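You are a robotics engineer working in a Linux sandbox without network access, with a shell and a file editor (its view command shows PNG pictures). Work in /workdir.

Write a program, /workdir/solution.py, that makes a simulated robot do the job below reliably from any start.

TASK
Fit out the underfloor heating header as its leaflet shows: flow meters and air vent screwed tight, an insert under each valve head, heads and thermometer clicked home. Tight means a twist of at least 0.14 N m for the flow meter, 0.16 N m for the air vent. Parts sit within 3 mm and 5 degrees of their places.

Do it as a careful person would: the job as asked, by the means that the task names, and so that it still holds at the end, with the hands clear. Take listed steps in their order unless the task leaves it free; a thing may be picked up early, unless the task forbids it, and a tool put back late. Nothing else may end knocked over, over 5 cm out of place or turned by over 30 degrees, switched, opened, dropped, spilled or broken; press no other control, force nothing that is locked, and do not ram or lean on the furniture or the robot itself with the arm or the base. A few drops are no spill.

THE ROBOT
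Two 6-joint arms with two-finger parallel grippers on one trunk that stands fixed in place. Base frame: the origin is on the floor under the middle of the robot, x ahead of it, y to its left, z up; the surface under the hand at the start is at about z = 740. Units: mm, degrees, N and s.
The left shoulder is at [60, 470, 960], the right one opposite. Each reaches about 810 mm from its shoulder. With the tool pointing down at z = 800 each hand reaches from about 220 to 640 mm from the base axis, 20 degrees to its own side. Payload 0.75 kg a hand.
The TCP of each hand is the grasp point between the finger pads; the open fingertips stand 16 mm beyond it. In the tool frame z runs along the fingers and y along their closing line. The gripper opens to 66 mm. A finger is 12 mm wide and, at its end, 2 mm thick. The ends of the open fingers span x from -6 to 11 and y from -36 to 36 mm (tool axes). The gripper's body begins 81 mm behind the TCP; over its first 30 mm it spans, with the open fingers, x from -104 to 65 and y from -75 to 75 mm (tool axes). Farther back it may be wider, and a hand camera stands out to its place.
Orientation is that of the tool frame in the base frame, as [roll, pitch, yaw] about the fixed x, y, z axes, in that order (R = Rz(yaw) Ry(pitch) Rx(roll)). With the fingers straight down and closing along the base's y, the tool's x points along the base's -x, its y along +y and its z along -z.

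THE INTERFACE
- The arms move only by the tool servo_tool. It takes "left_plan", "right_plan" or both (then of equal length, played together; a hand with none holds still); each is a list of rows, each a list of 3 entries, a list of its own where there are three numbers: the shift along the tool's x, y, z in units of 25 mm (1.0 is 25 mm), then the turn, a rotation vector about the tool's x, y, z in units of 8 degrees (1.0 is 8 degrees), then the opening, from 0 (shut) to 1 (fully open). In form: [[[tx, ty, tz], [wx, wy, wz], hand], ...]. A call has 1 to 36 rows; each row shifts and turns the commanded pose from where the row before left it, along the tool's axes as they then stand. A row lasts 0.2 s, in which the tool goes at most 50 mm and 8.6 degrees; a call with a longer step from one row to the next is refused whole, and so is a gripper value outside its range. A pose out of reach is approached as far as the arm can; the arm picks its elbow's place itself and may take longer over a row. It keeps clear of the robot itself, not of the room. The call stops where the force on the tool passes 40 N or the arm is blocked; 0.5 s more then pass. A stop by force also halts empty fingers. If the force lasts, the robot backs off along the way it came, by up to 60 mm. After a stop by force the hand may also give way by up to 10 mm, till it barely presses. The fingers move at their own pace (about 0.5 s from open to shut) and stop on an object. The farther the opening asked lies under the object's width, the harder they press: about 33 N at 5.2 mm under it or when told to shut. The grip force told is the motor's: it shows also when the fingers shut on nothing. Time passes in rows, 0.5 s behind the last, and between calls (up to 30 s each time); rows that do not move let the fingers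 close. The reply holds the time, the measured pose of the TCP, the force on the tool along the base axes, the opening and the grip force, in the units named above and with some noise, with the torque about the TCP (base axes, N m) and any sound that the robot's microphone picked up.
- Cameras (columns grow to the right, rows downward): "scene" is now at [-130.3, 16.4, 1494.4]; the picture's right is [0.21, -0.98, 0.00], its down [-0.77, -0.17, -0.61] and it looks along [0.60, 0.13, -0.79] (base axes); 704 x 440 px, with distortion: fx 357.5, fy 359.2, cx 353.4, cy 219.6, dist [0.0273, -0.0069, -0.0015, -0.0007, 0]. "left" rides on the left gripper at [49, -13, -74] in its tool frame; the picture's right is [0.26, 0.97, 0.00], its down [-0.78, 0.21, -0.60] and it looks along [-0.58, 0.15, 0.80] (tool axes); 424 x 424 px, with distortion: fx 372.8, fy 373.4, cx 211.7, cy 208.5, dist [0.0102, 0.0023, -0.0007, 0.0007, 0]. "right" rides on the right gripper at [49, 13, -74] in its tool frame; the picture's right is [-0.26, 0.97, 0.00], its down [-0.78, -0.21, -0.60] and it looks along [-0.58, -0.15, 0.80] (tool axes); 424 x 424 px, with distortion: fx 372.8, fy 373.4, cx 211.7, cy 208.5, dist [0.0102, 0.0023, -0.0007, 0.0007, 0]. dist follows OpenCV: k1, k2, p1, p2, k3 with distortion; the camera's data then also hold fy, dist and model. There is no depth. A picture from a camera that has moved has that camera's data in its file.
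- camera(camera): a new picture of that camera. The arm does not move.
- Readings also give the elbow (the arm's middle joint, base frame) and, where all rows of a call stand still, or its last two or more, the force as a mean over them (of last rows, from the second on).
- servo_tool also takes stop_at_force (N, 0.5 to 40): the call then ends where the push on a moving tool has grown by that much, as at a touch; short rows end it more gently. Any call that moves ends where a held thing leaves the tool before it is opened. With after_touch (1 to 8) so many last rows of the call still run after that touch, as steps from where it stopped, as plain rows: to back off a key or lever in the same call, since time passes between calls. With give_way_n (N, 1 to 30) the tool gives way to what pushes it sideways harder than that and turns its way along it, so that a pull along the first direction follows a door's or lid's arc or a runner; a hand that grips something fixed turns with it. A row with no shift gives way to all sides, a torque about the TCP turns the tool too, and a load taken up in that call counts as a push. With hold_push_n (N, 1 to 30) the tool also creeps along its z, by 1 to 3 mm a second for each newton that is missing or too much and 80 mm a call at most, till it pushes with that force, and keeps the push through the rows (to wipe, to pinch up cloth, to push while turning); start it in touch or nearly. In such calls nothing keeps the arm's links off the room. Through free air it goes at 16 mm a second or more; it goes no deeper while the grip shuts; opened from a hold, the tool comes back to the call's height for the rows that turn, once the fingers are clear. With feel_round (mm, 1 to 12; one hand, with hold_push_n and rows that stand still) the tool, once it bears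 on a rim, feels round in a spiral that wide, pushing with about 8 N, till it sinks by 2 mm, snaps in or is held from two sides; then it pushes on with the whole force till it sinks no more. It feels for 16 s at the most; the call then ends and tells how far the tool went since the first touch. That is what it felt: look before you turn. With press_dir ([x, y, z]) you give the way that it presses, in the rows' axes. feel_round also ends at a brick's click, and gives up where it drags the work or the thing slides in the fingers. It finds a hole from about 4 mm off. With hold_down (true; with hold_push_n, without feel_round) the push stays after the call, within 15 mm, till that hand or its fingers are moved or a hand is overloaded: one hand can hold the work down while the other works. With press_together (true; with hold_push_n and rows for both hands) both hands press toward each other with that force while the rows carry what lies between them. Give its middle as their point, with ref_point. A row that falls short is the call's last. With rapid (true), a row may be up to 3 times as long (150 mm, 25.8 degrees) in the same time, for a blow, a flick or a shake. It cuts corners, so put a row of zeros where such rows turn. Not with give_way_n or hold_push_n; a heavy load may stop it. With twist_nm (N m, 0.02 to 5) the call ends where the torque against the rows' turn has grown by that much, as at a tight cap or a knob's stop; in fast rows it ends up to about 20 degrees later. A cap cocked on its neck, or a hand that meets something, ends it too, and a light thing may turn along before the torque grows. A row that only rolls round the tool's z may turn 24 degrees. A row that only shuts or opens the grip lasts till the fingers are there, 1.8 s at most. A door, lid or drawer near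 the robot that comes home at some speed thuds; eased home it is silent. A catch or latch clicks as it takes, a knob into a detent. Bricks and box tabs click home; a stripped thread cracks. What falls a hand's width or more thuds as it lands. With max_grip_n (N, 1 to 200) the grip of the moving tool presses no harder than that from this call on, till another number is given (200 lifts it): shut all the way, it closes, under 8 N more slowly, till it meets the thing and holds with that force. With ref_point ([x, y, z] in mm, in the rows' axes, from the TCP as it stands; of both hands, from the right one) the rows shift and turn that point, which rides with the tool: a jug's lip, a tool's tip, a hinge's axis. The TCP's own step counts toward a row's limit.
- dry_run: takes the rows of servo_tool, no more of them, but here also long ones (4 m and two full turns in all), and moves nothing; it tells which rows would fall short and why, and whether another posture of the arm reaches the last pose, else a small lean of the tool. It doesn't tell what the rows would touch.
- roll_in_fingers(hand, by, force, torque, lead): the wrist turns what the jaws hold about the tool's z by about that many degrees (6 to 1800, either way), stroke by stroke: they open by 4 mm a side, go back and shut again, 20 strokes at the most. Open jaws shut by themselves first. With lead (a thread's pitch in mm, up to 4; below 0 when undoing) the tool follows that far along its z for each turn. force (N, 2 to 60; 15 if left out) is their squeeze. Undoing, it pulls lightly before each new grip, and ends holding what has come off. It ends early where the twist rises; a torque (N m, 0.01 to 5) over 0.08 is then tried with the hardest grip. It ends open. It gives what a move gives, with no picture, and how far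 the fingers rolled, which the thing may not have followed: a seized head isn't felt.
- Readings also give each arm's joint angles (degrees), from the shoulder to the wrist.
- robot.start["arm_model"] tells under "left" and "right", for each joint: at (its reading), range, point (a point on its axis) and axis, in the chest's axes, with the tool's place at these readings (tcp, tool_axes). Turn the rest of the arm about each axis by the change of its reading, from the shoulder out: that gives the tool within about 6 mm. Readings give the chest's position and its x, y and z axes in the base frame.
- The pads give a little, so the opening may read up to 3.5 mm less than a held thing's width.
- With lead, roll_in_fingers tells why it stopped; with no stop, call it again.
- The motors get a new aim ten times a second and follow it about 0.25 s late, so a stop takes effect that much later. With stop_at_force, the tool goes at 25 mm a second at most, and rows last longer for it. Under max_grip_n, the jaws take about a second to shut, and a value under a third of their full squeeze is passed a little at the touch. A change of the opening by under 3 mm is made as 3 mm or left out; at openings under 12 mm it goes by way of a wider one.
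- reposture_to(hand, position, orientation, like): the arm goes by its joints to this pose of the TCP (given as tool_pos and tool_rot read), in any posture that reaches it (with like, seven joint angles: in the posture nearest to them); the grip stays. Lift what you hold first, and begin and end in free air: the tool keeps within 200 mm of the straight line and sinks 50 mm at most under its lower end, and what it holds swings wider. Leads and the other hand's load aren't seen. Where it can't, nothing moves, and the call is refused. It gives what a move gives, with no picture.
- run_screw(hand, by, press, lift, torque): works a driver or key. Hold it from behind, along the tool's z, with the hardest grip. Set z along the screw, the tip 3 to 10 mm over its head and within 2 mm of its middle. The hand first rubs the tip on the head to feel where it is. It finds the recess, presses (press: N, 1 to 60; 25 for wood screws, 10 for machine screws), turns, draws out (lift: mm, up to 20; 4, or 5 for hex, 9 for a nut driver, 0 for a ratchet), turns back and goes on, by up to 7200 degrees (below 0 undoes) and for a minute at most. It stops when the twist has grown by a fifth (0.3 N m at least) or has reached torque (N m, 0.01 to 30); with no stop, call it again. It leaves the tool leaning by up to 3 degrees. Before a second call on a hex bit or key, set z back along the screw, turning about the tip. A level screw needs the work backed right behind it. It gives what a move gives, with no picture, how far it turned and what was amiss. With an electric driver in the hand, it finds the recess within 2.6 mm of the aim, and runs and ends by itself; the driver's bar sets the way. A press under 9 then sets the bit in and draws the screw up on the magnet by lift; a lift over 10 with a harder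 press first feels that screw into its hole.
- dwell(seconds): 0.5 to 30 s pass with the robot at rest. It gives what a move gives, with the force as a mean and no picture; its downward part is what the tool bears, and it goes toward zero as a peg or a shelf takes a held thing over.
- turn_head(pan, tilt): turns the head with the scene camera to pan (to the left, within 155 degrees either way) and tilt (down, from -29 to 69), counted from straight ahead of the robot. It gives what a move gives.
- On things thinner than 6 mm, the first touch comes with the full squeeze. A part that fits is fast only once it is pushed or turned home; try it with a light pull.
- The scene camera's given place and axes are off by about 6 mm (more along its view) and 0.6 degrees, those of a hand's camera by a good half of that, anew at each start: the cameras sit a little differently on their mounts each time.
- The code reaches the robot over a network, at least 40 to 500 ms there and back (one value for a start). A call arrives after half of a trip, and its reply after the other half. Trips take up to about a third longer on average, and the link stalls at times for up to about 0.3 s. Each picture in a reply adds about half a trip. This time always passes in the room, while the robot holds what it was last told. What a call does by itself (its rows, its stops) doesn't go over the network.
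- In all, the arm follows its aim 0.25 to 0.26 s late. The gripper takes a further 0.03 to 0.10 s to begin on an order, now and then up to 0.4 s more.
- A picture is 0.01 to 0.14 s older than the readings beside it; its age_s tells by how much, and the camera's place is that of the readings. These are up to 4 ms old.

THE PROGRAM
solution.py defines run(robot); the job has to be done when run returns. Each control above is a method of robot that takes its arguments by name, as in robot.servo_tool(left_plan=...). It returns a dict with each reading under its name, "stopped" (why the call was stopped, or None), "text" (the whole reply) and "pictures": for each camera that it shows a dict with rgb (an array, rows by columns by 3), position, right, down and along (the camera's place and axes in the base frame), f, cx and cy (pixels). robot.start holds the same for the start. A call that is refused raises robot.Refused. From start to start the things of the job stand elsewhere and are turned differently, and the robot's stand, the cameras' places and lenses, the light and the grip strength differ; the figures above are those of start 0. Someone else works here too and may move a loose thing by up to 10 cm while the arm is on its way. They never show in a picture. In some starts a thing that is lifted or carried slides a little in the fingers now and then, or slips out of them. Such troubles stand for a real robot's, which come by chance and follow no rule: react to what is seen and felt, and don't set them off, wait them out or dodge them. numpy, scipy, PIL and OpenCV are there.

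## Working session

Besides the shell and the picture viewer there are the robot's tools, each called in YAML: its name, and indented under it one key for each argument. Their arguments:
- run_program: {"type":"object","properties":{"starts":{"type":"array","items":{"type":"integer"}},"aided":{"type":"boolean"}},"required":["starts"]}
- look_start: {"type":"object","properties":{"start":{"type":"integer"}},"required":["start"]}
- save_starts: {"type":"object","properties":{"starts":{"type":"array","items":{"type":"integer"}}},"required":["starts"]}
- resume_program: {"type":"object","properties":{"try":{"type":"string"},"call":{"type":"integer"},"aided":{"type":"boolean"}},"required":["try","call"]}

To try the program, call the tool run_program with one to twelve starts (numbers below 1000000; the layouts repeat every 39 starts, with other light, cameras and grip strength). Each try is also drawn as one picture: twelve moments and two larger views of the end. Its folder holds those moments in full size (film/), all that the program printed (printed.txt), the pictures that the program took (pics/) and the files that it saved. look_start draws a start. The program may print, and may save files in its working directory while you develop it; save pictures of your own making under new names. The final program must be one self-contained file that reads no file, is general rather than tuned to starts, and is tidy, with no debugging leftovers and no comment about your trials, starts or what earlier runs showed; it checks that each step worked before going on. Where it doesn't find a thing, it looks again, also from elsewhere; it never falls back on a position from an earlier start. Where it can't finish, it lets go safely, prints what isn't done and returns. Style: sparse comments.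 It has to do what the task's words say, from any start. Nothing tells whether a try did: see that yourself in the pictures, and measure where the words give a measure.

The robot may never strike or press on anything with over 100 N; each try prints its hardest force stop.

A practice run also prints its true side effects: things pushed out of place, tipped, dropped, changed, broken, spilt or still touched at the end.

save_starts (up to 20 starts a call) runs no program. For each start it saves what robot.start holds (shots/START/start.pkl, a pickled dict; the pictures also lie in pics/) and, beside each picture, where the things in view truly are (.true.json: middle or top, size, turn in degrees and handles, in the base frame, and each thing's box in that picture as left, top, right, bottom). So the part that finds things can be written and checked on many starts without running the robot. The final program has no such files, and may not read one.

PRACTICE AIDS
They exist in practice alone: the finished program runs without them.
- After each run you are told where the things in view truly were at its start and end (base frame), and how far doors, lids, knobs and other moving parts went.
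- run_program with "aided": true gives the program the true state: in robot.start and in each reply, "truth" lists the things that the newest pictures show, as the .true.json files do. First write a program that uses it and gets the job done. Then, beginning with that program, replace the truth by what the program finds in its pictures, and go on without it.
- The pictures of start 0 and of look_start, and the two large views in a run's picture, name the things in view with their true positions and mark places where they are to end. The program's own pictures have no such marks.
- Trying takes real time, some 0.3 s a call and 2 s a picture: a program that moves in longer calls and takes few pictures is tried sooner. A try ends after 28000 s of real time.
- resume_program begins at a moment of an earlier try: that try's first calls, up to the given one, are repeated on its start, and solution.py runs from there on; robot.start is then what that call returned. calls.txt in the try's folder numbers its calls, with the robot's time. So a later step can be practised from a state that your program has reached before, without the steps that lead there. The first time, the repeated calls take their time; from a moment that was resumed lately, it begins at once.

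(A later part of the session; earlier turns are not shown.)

```bash
cd /workdir && ls -la . src tmp runs && cat build.py && wc -l src/*.py
```

```text
.:
total 88
drwxr-xr-x  8 agent agent  4096 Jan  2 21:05 .
drwxr-xr-x 22 root  root   4096 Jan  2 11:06 ..
-rw-r--r--  1 agent agent   227 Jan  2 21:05 build.py
drwxr-xr-x  2 agent agent  4096 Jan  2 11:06 pics
drwxr-xr-x 17 agent agent  4096 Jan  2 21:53 runs
drwxr-xr-x 42 agent agent  4096 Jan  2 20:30 shots
-rw-r--r--  1 agent agent 46990 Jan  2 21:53 solution.py
drwxr-xr-x  2 agent agent  4096 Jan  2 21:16 src
drwxr-xr-x  3 agent agent  4096 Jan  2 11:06 start0
drwxr-xr-x  2 agent agent  4096 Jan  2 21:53 tmp

runs:
total 68
drwxr-xr-x 17 agent agent 4096 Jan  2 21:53 .
drwxr-xr-x  8 agent agent 4096 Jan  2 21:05 ..
drwxr-xr-x  3 agent agent 4096 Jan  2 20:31 003_start9
drwxr-xr-x  4 agent agent 4096 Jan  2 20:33 004_start0
drwxr-xr-x  4 agent agent 4096 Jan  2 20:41 005_start0
drwxr-xr-x  4 agent agent 4096 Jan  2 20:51 006_start0
drwxr-xr-x  4 agent agent 4096 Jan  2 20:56 007_start0
drwxr-xr-x  4 agent agent 4096 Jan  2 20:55 007_start3
drwxr-xr-x  4 agent agent 4096 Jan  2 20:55 007_start7
drwxr-xr-x  4 agent agent 4096 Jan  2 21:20 008_start0
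drwxr-xr-x  4 agent agent 4096 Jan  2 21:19 008_start24
drwxr-xr-x  4 agent agent 4096 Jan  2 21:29 009_start0
drwxr-xr-x  4 agent agent 4096 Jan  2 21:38 010_start0
drwxr-xr-x  4 agent agent 4096 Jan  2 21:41 011_start0
drwxr-xr-x  4 agent agent 4096 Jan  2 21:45 012_start0
drwxr-xr-x  4 agent agent 4096 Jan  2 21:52 013_start0
drwxr-xr-x  4 agent agent 4096 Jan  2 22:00 014_start0

src:
total 60
drwxr-xr-x 2 agent agent  4096 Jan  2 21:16 .
drwxr-xr-x 8 agent agent  4096 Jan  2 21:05 ..
-rw-r--r-- 1 agent agent  5462 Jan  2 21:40 a_geom.py
-rw-r--r-- 1 agent agent  6855 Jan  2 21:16 b_solids.py
-rw-r--r-- 1 agent agent  3766 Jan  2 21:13 c_things.py
-rw-r--r-- 1 agent agent  9692 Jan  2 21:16 d_sight.py
-rw-r--r-- 1 agent agent 11957 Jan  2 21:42 e_arm.py
-rw-r--r-- 1 agent agent  5711 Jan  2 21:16 f_calib.py

tmp:
total 32260
drwxr-xr-x 2 agent agent    4096 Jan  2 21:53 .
drwxr-xr-x 8 agent agent    4096 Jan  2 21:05 ..
-rw-r--r-- 1 agent agent 1216751 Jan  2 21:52 a.png
-rw-r--r-- 1 agent agent 3185517 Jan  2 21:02 b.png
-rw-r--r-- 1 agent agent    2949 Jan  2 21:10 ba.py
-rw-r--r-- 1 agent agent    1373 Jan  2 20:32 base0.py
-rw-r--r-- 1 agent agent    2839 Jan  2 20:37 base1.py
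-rw-r--r-- 1 agent agent 3208042 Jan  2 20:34 c.png
-rw-r--r-- 1 agent agent    2361 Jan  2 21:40 dev.py
-rw-r--r-- 1 agent agent    2047 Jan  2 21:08 err2.py
-rw-r--r-- 1 agent agent    1975 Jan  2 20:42 errfit.py
-rw-r--r-- 1 agent agent    2488 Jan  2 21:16 exp1.py
-rw-r--r-- 1 agent agent    3155 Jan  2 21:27 exp2.py
-rw-r--r-- 1 agent agent    1114 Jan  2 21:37 exp3.py
-rw-r--r-- 1 agent agent    3593 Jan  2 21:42 exp4.py
-rw-r--r-- 1 agent agent    2436 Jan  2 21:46 exp5.py
-rw-r--r-- 1 agent agent    1172 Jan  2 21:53 exp6.py
-rw-r--r-- 1 agent agent    2892 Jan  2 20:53 exp_lag.py
-rw-r--r-- 1 agent agent    2354 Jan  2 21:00 fing.py
-rw-r--r-- 1 agent agent     390 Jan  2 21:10 fing2.py
-rw-r--r-- 1 agent agent     291 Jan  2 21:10 fing3.pkl
-rw-r--r-- 1 agent agent    1759 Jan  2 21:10 fing3.py
-rw-r--r-- 1 agent agent    1341 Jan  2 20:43 gauge.py
-rw-r--r-- 1 agent agent    9916 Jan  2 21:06 hdr.pkl
-rw-r--r-- 1 agent agent    2784 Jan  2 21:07 hdr.py
-rw-r--r-- 1 agent agent     564 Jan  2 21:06 hdr2.py
-rw-r--r-- 1 agent agent    9979 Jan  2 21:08 hdr3.pkl
-rw-r--r-- 1 agent agent    1436 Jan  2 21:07 hdr3.py
-rw-r--r-- 1 agent agent    1994 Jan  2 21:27 hxy.pkl
-rw-r--r-- 1 agent agent     984 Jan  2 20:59 lag.py
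-rw-r--r-- 1 agent agent    1099 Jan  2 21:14 lag2.py
-rw-r--r-- 1 agent agent     551 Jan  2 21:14 lag3.py
-rw-r--r-- 1 agent agent    2133 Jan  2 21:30 lib.py
-rw-r--r-- 1 agent agent     716 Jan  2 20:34 mont.py
-rw-r--r-- 1 agent agent     769 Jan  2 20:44 o1.py
-rw-r--r-- 1 agent agent     645 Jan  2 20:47 o2.py
-rw-r--r-- 1 agent agent    1556 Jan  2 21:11 p1.py
-rw-r--r-- 1 agent agent    3653 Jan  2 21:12 p2.py
-rw-r--r-- 1 agent agent     477 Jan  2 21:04 rects.py
-rw-r--r-- 1 agent agent    3885 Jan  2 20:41 sfm.py
-rw-r--r-- 1 agent agent     502 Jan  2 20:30 sheet.py
-rw-r--r-- 1 agent agent 3402879 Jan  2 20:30 sheet0.png
-rw-r--r-- 1 agent agent 3772957 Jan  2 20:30 sheet12.png
-rw-r--r-- 1 agent agent 3821732 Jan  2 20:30 sheet18.png
-rw-r--r-- 1 agent agent 3570922 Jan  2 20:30 sheet24.png
-rw-r--r-- 1 agent agent 3500149 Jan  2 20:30 sheet30.png
-rw-r--r-- 1 agent agent 3574473 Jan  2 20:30 sheet36.png
-rw-r--r-- 1 agent agent 3577300 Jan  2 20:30 sheet6.png
-rw-r--r-- 1 agent agent     907 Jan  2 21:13 t_hdr.py
-rw-r--r-- 1 agent agent    1801 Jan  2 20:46 views.py
import glob,sys
def source(extra=()):
    return '\n\n'.join(open(f).read() for f in sorted(glob.glob('/workdir/src/*.py'))+list(extra))
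if __name__=='__main__':
    open('/workdir/solution.py','w').write(source(sys.argv[1:]))
  161 src/a_geom.py
  154 src/b_solids.py
   65 src/c_things.py
  195 src/d_sight.py
  234 src/e_arm.py
  105 src/f_calib.py
  914 total
```

```bash
cd /workdir && cat src/a_geom.py src/b_solids.py src/c_things.py
```

```text
import copy
import functools
import itertools

import cv2
import numpy as np
from scipy.optimize import least_squares, nnls
from scipy.spatial import ConvexHull
from scipy.spatial.transform import Rotation

EX, EY, EZ = np.eye(3)
norm = np.linalg.norm


class Trouble(Exception):
    """A step did not work."""


# ---------------------------------------------------------------- geometry

def unit(v):
    v = np.asarray(v, float)
    return v / np.maximum(norm(v, axis=-1, keepdims=True), 1e-12)


def turn(v):
    return Rotation.from_rotvec(np.radians(v)).as_matrix()


def turn_of(R):
    return np.degrees(Rotation.from_matrix(R).as_rotvec())


def about(axis, deg):
    return turn(np.asarray(deg, float)[..., None] * axis)


def wrap(deg):
    return (deg + 180.0) % 360.0 - 180.0


def angle(a, b):
    return np.degrees(np.arccos(np.clip(np.sum(unit(a) * unit(b), -1), -1, 1)))


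def heading(deg):
    a = np.radians(deg)
    return np.stack([np.cos(a), np.sin(a), 0 * a], -1)


def bearing(v):
    return np.degrees(np.arctan2(v[..., 1], v[..., 0]))


def pose(R=None, p=(0, 0, 0)):
    R, p = np.eye(3) if R is None else np.asarray(R), np.asarray(p, float)
    T = np.zeros(np.broadcast_shapes(R.shape[:-2], p.shape[:-1]) + (4, 4))
    T[..., :3, :3], T[..., :3, 3], T[..., 3, 3] = R, p, 1
    return T


def inv(T):
    R = np.swapaxes(T[..., :3, :3], -1, -2)
    return pose(R, -(R @ T[..., :3, 3:])[..., 0])


def apply(T, P):
    return P @ np.swapaxes(T[..., :3, :3], -1, -2) + (T[..., None, :3, 3] if T.ndim > 2 else T[:3, 3])


def twist(x):
    return pose(turn(x[3:6]), x[:3])


def twist_of(T):
    return np.r_[T[:3, 3], turn_of(T[:3, :3])]


def shifted(T, d):
    return pose(T[..., :3, :3], T[..., :3, 3] + d)


def swing_to(a, b):
    """The shortest turn that takes direction a to direction b."""
    n = np.cross(a, b)
    if norm(n) < 1e-6:
        n = np.cross(a, [0.3, 0.5, 0.8])
    return turn(unit(n) * angle(a, b))


def along(p, axis):
    return pose(swing_to(EZ, axis), p)


def blend(A, B, f):
    f = np.asarray(f, float)[..., None]
    return pose(A[:3, :3] @ turn(f * turn_of(A[:3, :3].T @ B[:3, :3])), A[:3, 3] + f * (B[:3, 3] - A[:3, 3]))


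# ---------------------------------------------------------------- kinematics

JOINTS = [0, 1, 3, 4, 5, 6]


class Chain:
    """Yaw, shoulder, elbow and a roll-pitch-roll wrist; all angles in degrees."""

    def __init__(self, model, chest):
        at, point = np.array(model["at"])[JOINTS], np.array(model["point"])[JOINTS]
        self.limits = np.array(model["range"])[JOINTS]
        self.sign = np.sign(model["axis"][0][2])
        self.shoulder = point[1] + np.round(chest, -1)
        self.upper, self.fore = norm(point[2] - point[1]), norm(point[4] - point[2])
        self.hand = norm(model["tcp"] - point[4])
        upper = point[2] - point[1]
        self.crook = np.degrees(np.arctan2(upper @ heading(self.sign * at[0]), upper[2])) - at[1]

    def frames(self, q):
        q = np.asarray(q, float)
        base = about(EZ, self.sign * q[..., 0])
        elbow = self.shoulder + self.upper * (base @ about(EY, q[..., 1] + self.crook))[..., 2]
        fore = base @ about(EY, q[..., 1] + q[..., 2])
        wrist = elbow + self.fore * fore[..., 2]
        rolled = fore @ about(EZ, self.sign * q[..., 3])
        R = rolled @ about(EY, q[..., 4]) @ about(EZ, self.sign * q[..., 5])
        return pose(R, wrist + self.hand * R[..., 2]), base, elbow, wrist, rolled

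    def forward(self, q):
        return self.frames(q)[0]

    def jacobian(self, q):
        """Shift (mm) and turn (degrees) of the tool for one degree of each joint."""
        T, base, elbow, wrist, rolled = self.frames(q)
        s = self.sign
        axes = np.array([s * EZ, base[:, 1], base[:, 1], s * rolled[:, 2], rolled[:, 1], s * T[:3, 2]])
        points = np.array([self.shoulder, self.shoulder, elbow, wrist, wrist, wrist])
        return np.vstack([np.radians(np.cross(axes, T[:3, 3] - points)).T, axes.T])

    def load(self, q):
        """A rough measure of the weight that each joint bears."""
        T, base, elbow, wrist, rolled = self.frames(q)
        z = T[..., :3, 2]
        e, w, h = (np.sum((p - self.shoulder) * base[..., 0], -1) for p in (elbow, wrist, wrist + 80 * z))
        tip = [-np.cross(axis, z)[..., 2] for axis in (self.sign * rolled[..., 2], rolled[..., 1])]
        return np.stack([0 * e, (h + 0.4 * w + 0.8 * e) / 1000, (h + 0.4 * w - 1.4 * e) / 500, *tip, 0 * e], -1)

    def inverse(self, T):
        """Joint angles with the elbow up and the wrist bent down; NaN out of reach."""
        R = T[..., :3, :3]
        w = T[..., :3, 3] - self.hand * R[..., 2] - self.shoulder
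        d, a, b = norm(w, axis=-1), self.upper, self.fore
        with np.errstate(invalid="ignore"):
            bend = np.degrees(np.arccos((d * d - a * a - b * b) / (2 * a * b)))
            lift = np.degrees(np.arccos((d * d + a * a - b * b) / (2 * a * d)))
        slope = np.degrees(np.arccos(w[..., 2] / d)) - np.nan_to_num(lift)
        W = np.swapaxes(about(EZ, bearing(w)) @ about(EY, slope + np.nan_to_num(bend)), -1, -2) @ R
        roll = np.degrees(np.arctan2(W[..., 1, 2], W[..., 0, 2]))
        spin = np.degrees(np.arctan2(W[..., 2, 1], -W[..., 2, 0]))
        pitch = np.degrees(np.arccos(np.clip(W[..., 2, 2], -1, 1)))
        s = self.sign
        return np.stack([s * bearing(w), slope - self.crook, bend + self.crook, s * roll, pitch, s * spin], -1)
# ---------------------------------------------------------------- solids

TABLE, BRASS, BORE, STEEL, RED, BLUE, WOOD, WHITE, GREY, BLACK, GLASS, PAPER, HAND, OTHER = range(14)


class Round:
    """A cone or cylinder about the z axis of `at`; `bore` is (diameter, chamfer, material) of a hole in its top."""

    def __init__(self, stuff, z0, z1, d0, d1=None, at=None, bore=None):
        self.z, self.r = np.array([z0, z1], float), np.array([d0, d0 if d1 is None else d1]) / 2
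        self.stuff = np.array([stuff, stuff, bore[2] if bore else stuff])
        self.at = np.eye(4) if at is None else at
        self.back = inv(self.at)
        self.slope = (self.r[1] - self.r[0]) / (z1 - z0)
        self.middle = apply(self.at, EZ * self.z.mean())
        self.size = np.hypot(self.r.max(), (z1 - z0) / 2)
        self.mouth = [(z1, bore[0] / 2 + bore[1]), (z1 - bore[1], bore[0] / 2)] if bore else []

    def radius(self, z):
        return self.r[0] + self.slope * (z - self.z[0])

    def entry(self, eye, rays):
        o, d = apply(self.back, eye), rays @ self.at[:3, :3]

        def disc(z, r):
            t = (z - o[2]) / d[:, 2]
            return t, norm(o[:2] + t[:, None] * d[:, :2], axis=1) <= r

        r, k = self.radius(o[2]), self.slope * d[:, 2]
        a, b = d[:, 0] ** 2 + d[:, 1] ** 2 - k * k, d[:, :2] @ o[:2] - r * k
        with np.errstate(all="ignore"):
            side = (-b - np.sqrt(b * b - a * (o[:2] @ o[:2] - r * r))) / a
            z = o[2] + side * d[:, 2]
            end = (d[:, 2] < 0).astype(int)
            cap, on = disc(self.z[end], self.r[end])
            depth, face = np.where(on, cap, np.where((z >= self.z[0]) & (z <= self.z[1]), side, np.inf)), on.astype(int)
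            if self.mouth:
                on &= (end == 1) & disc(*self.mouth[0])[1]
                deep, through = disc(*self.mouth[1])
                depth[on], face[on] = deep[on], 1 + through[on]
        return depth, face

    def distance(self, P):
        P = apply(self.back, P)
        z = P[..., 2]
        out = np.hypot(P[..., 0], P[..., 1]) - self.radius(np.clip(z, *self.z))
        over = np.maximum(self.z[0] - z, z - self.z[1])
        return np.where((out > 0) & (over > 0), np.hypot(out, over), np.maximum(out, over))

    def edges(self, eye, step):
        o, P, D = apply(self.back, eye), [], []
        for z, r in [*zip(self.z, self.r), *self.mouth]:
            n = 2 * int(np.pi * r / step + 2)
            h = heading(np.arange(n) * 360 / n)
            P.append(r * h + z * EZ)
            D.append(np.cross(EZ, h))
        c = self.radius(o[2]) / max(norm(o[:2]), 1e-6)
        n = int((self.z[1] - self.z[0]) / step + 0.6)
        if abs(c) < 1 and n:
            z = self.z[0] + (np.arange(n) + 0.5) / n * (self.z[1] - self.z[0])
            for h in heading(bearing(o) + np.degrees(np.arccos(c)) * np.array([1, -1])):
                P.append(self.radius(z)[:, None] * h + z[:, None] * EZ)
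                D.append(np.tile(EZ + self.slope * h, (n, 1)))
        return apply(self.at, np.vstack(P)), np.vstack(D) @ self.at[:3, :3].T


class Facets:
    """The convex hull of some corners."""

    def __init__(self, stuff, corners):
        self.corners = np.array(corners, float)
        planes = ConvexHull(self.corners).equations
        self.planes = planes[np.unique(np.round(planes, 4) + 0.0, axis=0, return_index=True)[1]]
        self.stuff = np.full(len(self.planes), stuff)
        on = (np.abs(self.corners @ self.planes[:, :3].T + self.planes[:, 3]) < 1e-3).astype(int)
        self.lines = self.corners[np.argwhere(np.triu(on @ on.T >= 2, 1))]
        self.middle = self.corners.mean(0)
        self.size = norm(self.corners - self.middle, axis=1).max()

    def entry(self, eye, rays):
        rate = rays @ self.planes[:, :3].T + 1e-12
        t = -(self.planes[:, :3] @ eye + self.planes[:, 3]) / rate
        near = np.where(rate < 0, t, -np.inf)
        hit = near.max(1) < np.where(rate > 0, t, np.inf).min(1)
        return np.where(hit, near.max(1), np.inf), near.argmax(1)

    def distance(self, P):
        return (P @ self.planes[:, :3].T + self.planes[:, 3]).max(-1)

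    def edges(self, eye, step):
        P, D = [], []
        for a, b in self.lines:
            n = int(norm(b - a) / step + 0.6)
            P.append(a + (np.arange(n)[:, None] + 0.5) / max(n, 1) * (b - a))
            D.append(np.tile(b - a, (n, 1)))
        return np.vstack(P), unit(np.vstack(D))


def box(stuff, xs, ys, zs):
    return Facets(stuff, list(itertools.product(xs, ys, zs)))


def nut(stuff, z0, z1, across, at):
    ring = across / 2 * heading(np.arange(6) * 60.0)
    return Facets(stuff, apply(at, np.vstack([ring + z0 * EZ, ring + z1 * EZ])))


def lathe(z, steps, at=None):
    """Pieces stacked from z upward; a step is (stuff, length, diameter[, upper diameter])."""
    tops = z + np.cumsum([s[1] for s in steps])
    return [Round(s[0], top - s[1], top, *s[2:], at=at) for s, top in zip(steps, tops)]


class Body:
    """Pieces that stand at a pose."""

    def __init__(self, pieces, T=None):
        self.pieces, self.T = pieces, np.eye(4) if T is None else T


def gaps(P, bodies, cap=30.0):
    """Distance of each point to the nearest body, up to `cap`."""
    flat = P.reshape(-1, 3)
    gap = np.full(len(flat), cap)
    for body in bodies:
        middles, sizes = np.array([p.middle for p in body.pieces]), np.array([p.size for p in body.pieces])
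        middle = middles.mean(0)
        reach = (norm(middles - middle, axis=1) + sizes).max() + cap
        middle = apply(body.T, middle)
        i = np.flatnonzero(np.abs(flat[:, 1] - middle[1]) < reach)
        i = i[np.square(flat[i] - middle).sum(1) < reach ** 2]
        local = apply(inv(body.T), flat[i])
        for piece in body.pieces if len(i) else ():
            j = np.flatnonzero(np.square(local - piece.middle).sum(1) < (piece.size + cap) ** 2)
            gap[i[j]] = np.minimum(gap[i[j]], piece.distance(local[j]))
    return gap.reshape(P.shape[:-1])


def cast(bodies, eye, rays):
    """Depth, material, face and body that each ray meets first."""
    depth = np.full(len(rays), np.inf)
    stuff, face, owner = np.full(len(rays), OTHER), np.full(len(rays), -1), np.full(len(rays), -1)
    for k, body in enumerate(bodies):
        o, d = apply(inv(body.T), eye), rays @ body.T[:3, :3]
        for j, piece in enumerate(body.pieces):
            to = piece.middle - o
            room = to @ to - piece.size ** 2
            i = np.flatnonzero(d @ to > (np.sqrt(room) if room > 0 else -np.inf))
            if len(i):
                t, f = piece.entry(o, d[i])
                first = (t > 0) & (t < depth[i])
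                i = i[first]
                depth[i], stuff[i], face[i], owner[i] = t[first], piece.stuff[f[first]], f[first] + 100 * j + 100000 * k, k
    return depth, stuff, face, owner
# ---------------------------------------------------------------- the things of the job

TOP = 740.0
RIM, FLOW_X, RETURN_X = 83.0, 42.0, -42.0
LOOPS_Y, END_Y = (85.0, 30.0, -25.0), -95.0


def header_pieces():
    """The header, from the middle of its board on the table; x away from the robot."""
    pieces = [box(WOOD, (-85.2, 85.2), (-149.9, 149.9), (0, 14)),
              box(RED, (-2.5, 10.5), (-5, 65), (14, 14.4)), box(BLUE, (-80.5, -69.4), (-130, -60), (14, 14.4)),
              box(STEEL, (-66, 66), (105, 121), (14, 35.8)), box(STEEL, (-66, 66), (-68, -52), (14, 35.8))]
    for x, band, mouths in ((FLOW_X, RED, [(23.6, 13.8)] * 3 + [(21.6, 9.9)]),
                            (RETURN_X, BLUE, [(28, 16.2)] * 3 + [(17.6, 8.5)])):
        bar = along([x, 0, 47.1], EY)
        pieces += [Round(STEEL, -121.8, 124.8, 34, at=bar), Round(band, 104, 123, 34.4, at=bar),
                   nut(BRASS, 124.8, 145.9, 41.1, bar), nut(BRASS, -131.7, -121.8, 35.6, bar)]
        for y, (outer, inner) in zip(LOOPS_Y + (END_Y,), mouths):
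            pieces.append(Round(BRASS, 55, RIM, outer, at=pose(None, [x, y, 0]), bore=(inner, 0.3, BORE)))
        for y in LOOPS_Y:
            outlet = along([x, y, 47.1], np.sign(x) * EX)
            pieces += [nut(BRASS, 14.6, 23.9, 23.6, outlet), Round(BRASS, 23.9, 36, 17, at=outlet)]
    return pieces + [Round(BRASS, 62.7, 71.2, 35.9, at=pose(None, [RETURN_X, y, 0])) for y in LOOPS_Y]


HEADER = header_pieces()
LEAFLET = [Facets(PAPER, [(x, y, z) for x, z in ((112, 0), (265, 265), (300, 0)) for y in (-210, 210)])]
BENCH = [box(TABLE, (-250, 420), (-800, 800), (-30, 0))]


class Kind:
    """A turned part; z runs from its lower end to its top. A grip is (lowest z, highest z, diameter)."""

    def __init__(self, name, count, pieces, grips, seated, x, ys):
        self.name, self.count, self.pieces, self.grips = name, count, pieces, grips
        self.places = [np.array([x, y, seated]) for y in ys]
        self.length = max(p.middle[2] + np.ptp(p.z) / 2 for p in pieces)
        self.width = 2 * max(p.r.max() for p in pieces)


METER = Kind("flow meter", 3,
             lathe(0, [(BRASS, 13.6, 12.9), (RED, 21, 25.8), (RED, 0.9, 25.8, 23.8), (GLASS, 34, 14.8), (GLASS, 2, 14.8, 11)])
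             + [Round(BLACK, z - 0.35, z + 0.35, 15) for z in 41.8 + 6 * np.arange(5)],
             [(20, 30, 26), (44, 62, 15)], 69, FLOW_X, LOOPS_Y)
VENT = Kind("air vent", 1,
            lathe(0, [(BRASS, 14, 9.2), (BRASS, 7.8, 21), (BRASS, 2, 27.2, 31.2), (BRASS, 38.2, 31.2), (BLACK, 9.4, 9.4)]),
            [(31, 55, 31)], 69, FLOW_X, [END_Y])
INSERT = Kind("valve insert", 3,
              lathe(0, [(BRASS, 18.1, 14.9), (BRASS, 8.9, 22), (STEEL, 8.5, 2.8)]) + [Round(BLACK, 3.8, 6.5, 15.3)],
              [(23, 24, 22)], 65, RETURN_X, LOOPS_Y)
HEAD = Kind("valve head", 3,
            [Round(WHITE, -46.7, 0, 40, at=pose(about(EX, 180)), bore=(30, 0.1, GREY)), Round(GREY, 3, 9, 40.2)]
            + lathe(46.7, [(WHITE, 3.3, 40, 33.5), (BLUE, 3, 17.4)]),
            [(20, 38, 40)], 71, RETURN_X, LOOPS_Y)
THERMOMETER = Kind("thermometer", 1, lathe(0, [(STEEL, 15, 7.6), (BLACK, 14, 40.2), (WHITE, 0.2, 37.4)]),
                   [(22, 23, 40)], 68, RETURN_X, [END_Y])
KINDS = [METER, VENT, INSERT, HEAD, THERMOMETER]


def fingers(opening, back=-34.8, grow=0.0):
    """Both fingers in the tool frame, from their tips to z = back."""
    tip = np.array([(x, y, 16.2 + grow) for x in (-2.4 - grow, 7.5 + grow) for y in (-grow, 1.8 + grow)])
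    root = np.array([(x, y, -34.8) for x in (-20.6 - grow, 17.7 + grow) for y in (5.0 - grow, 24.4 + grow)])
    corners = np.vstack([tip, tip + (root - tip) * (16.2 - back) / 51]) + [0, opening / 2, 0]
    return [Facets(HAND, corners * [1, s, 1]) for s in (1, -1)]
```

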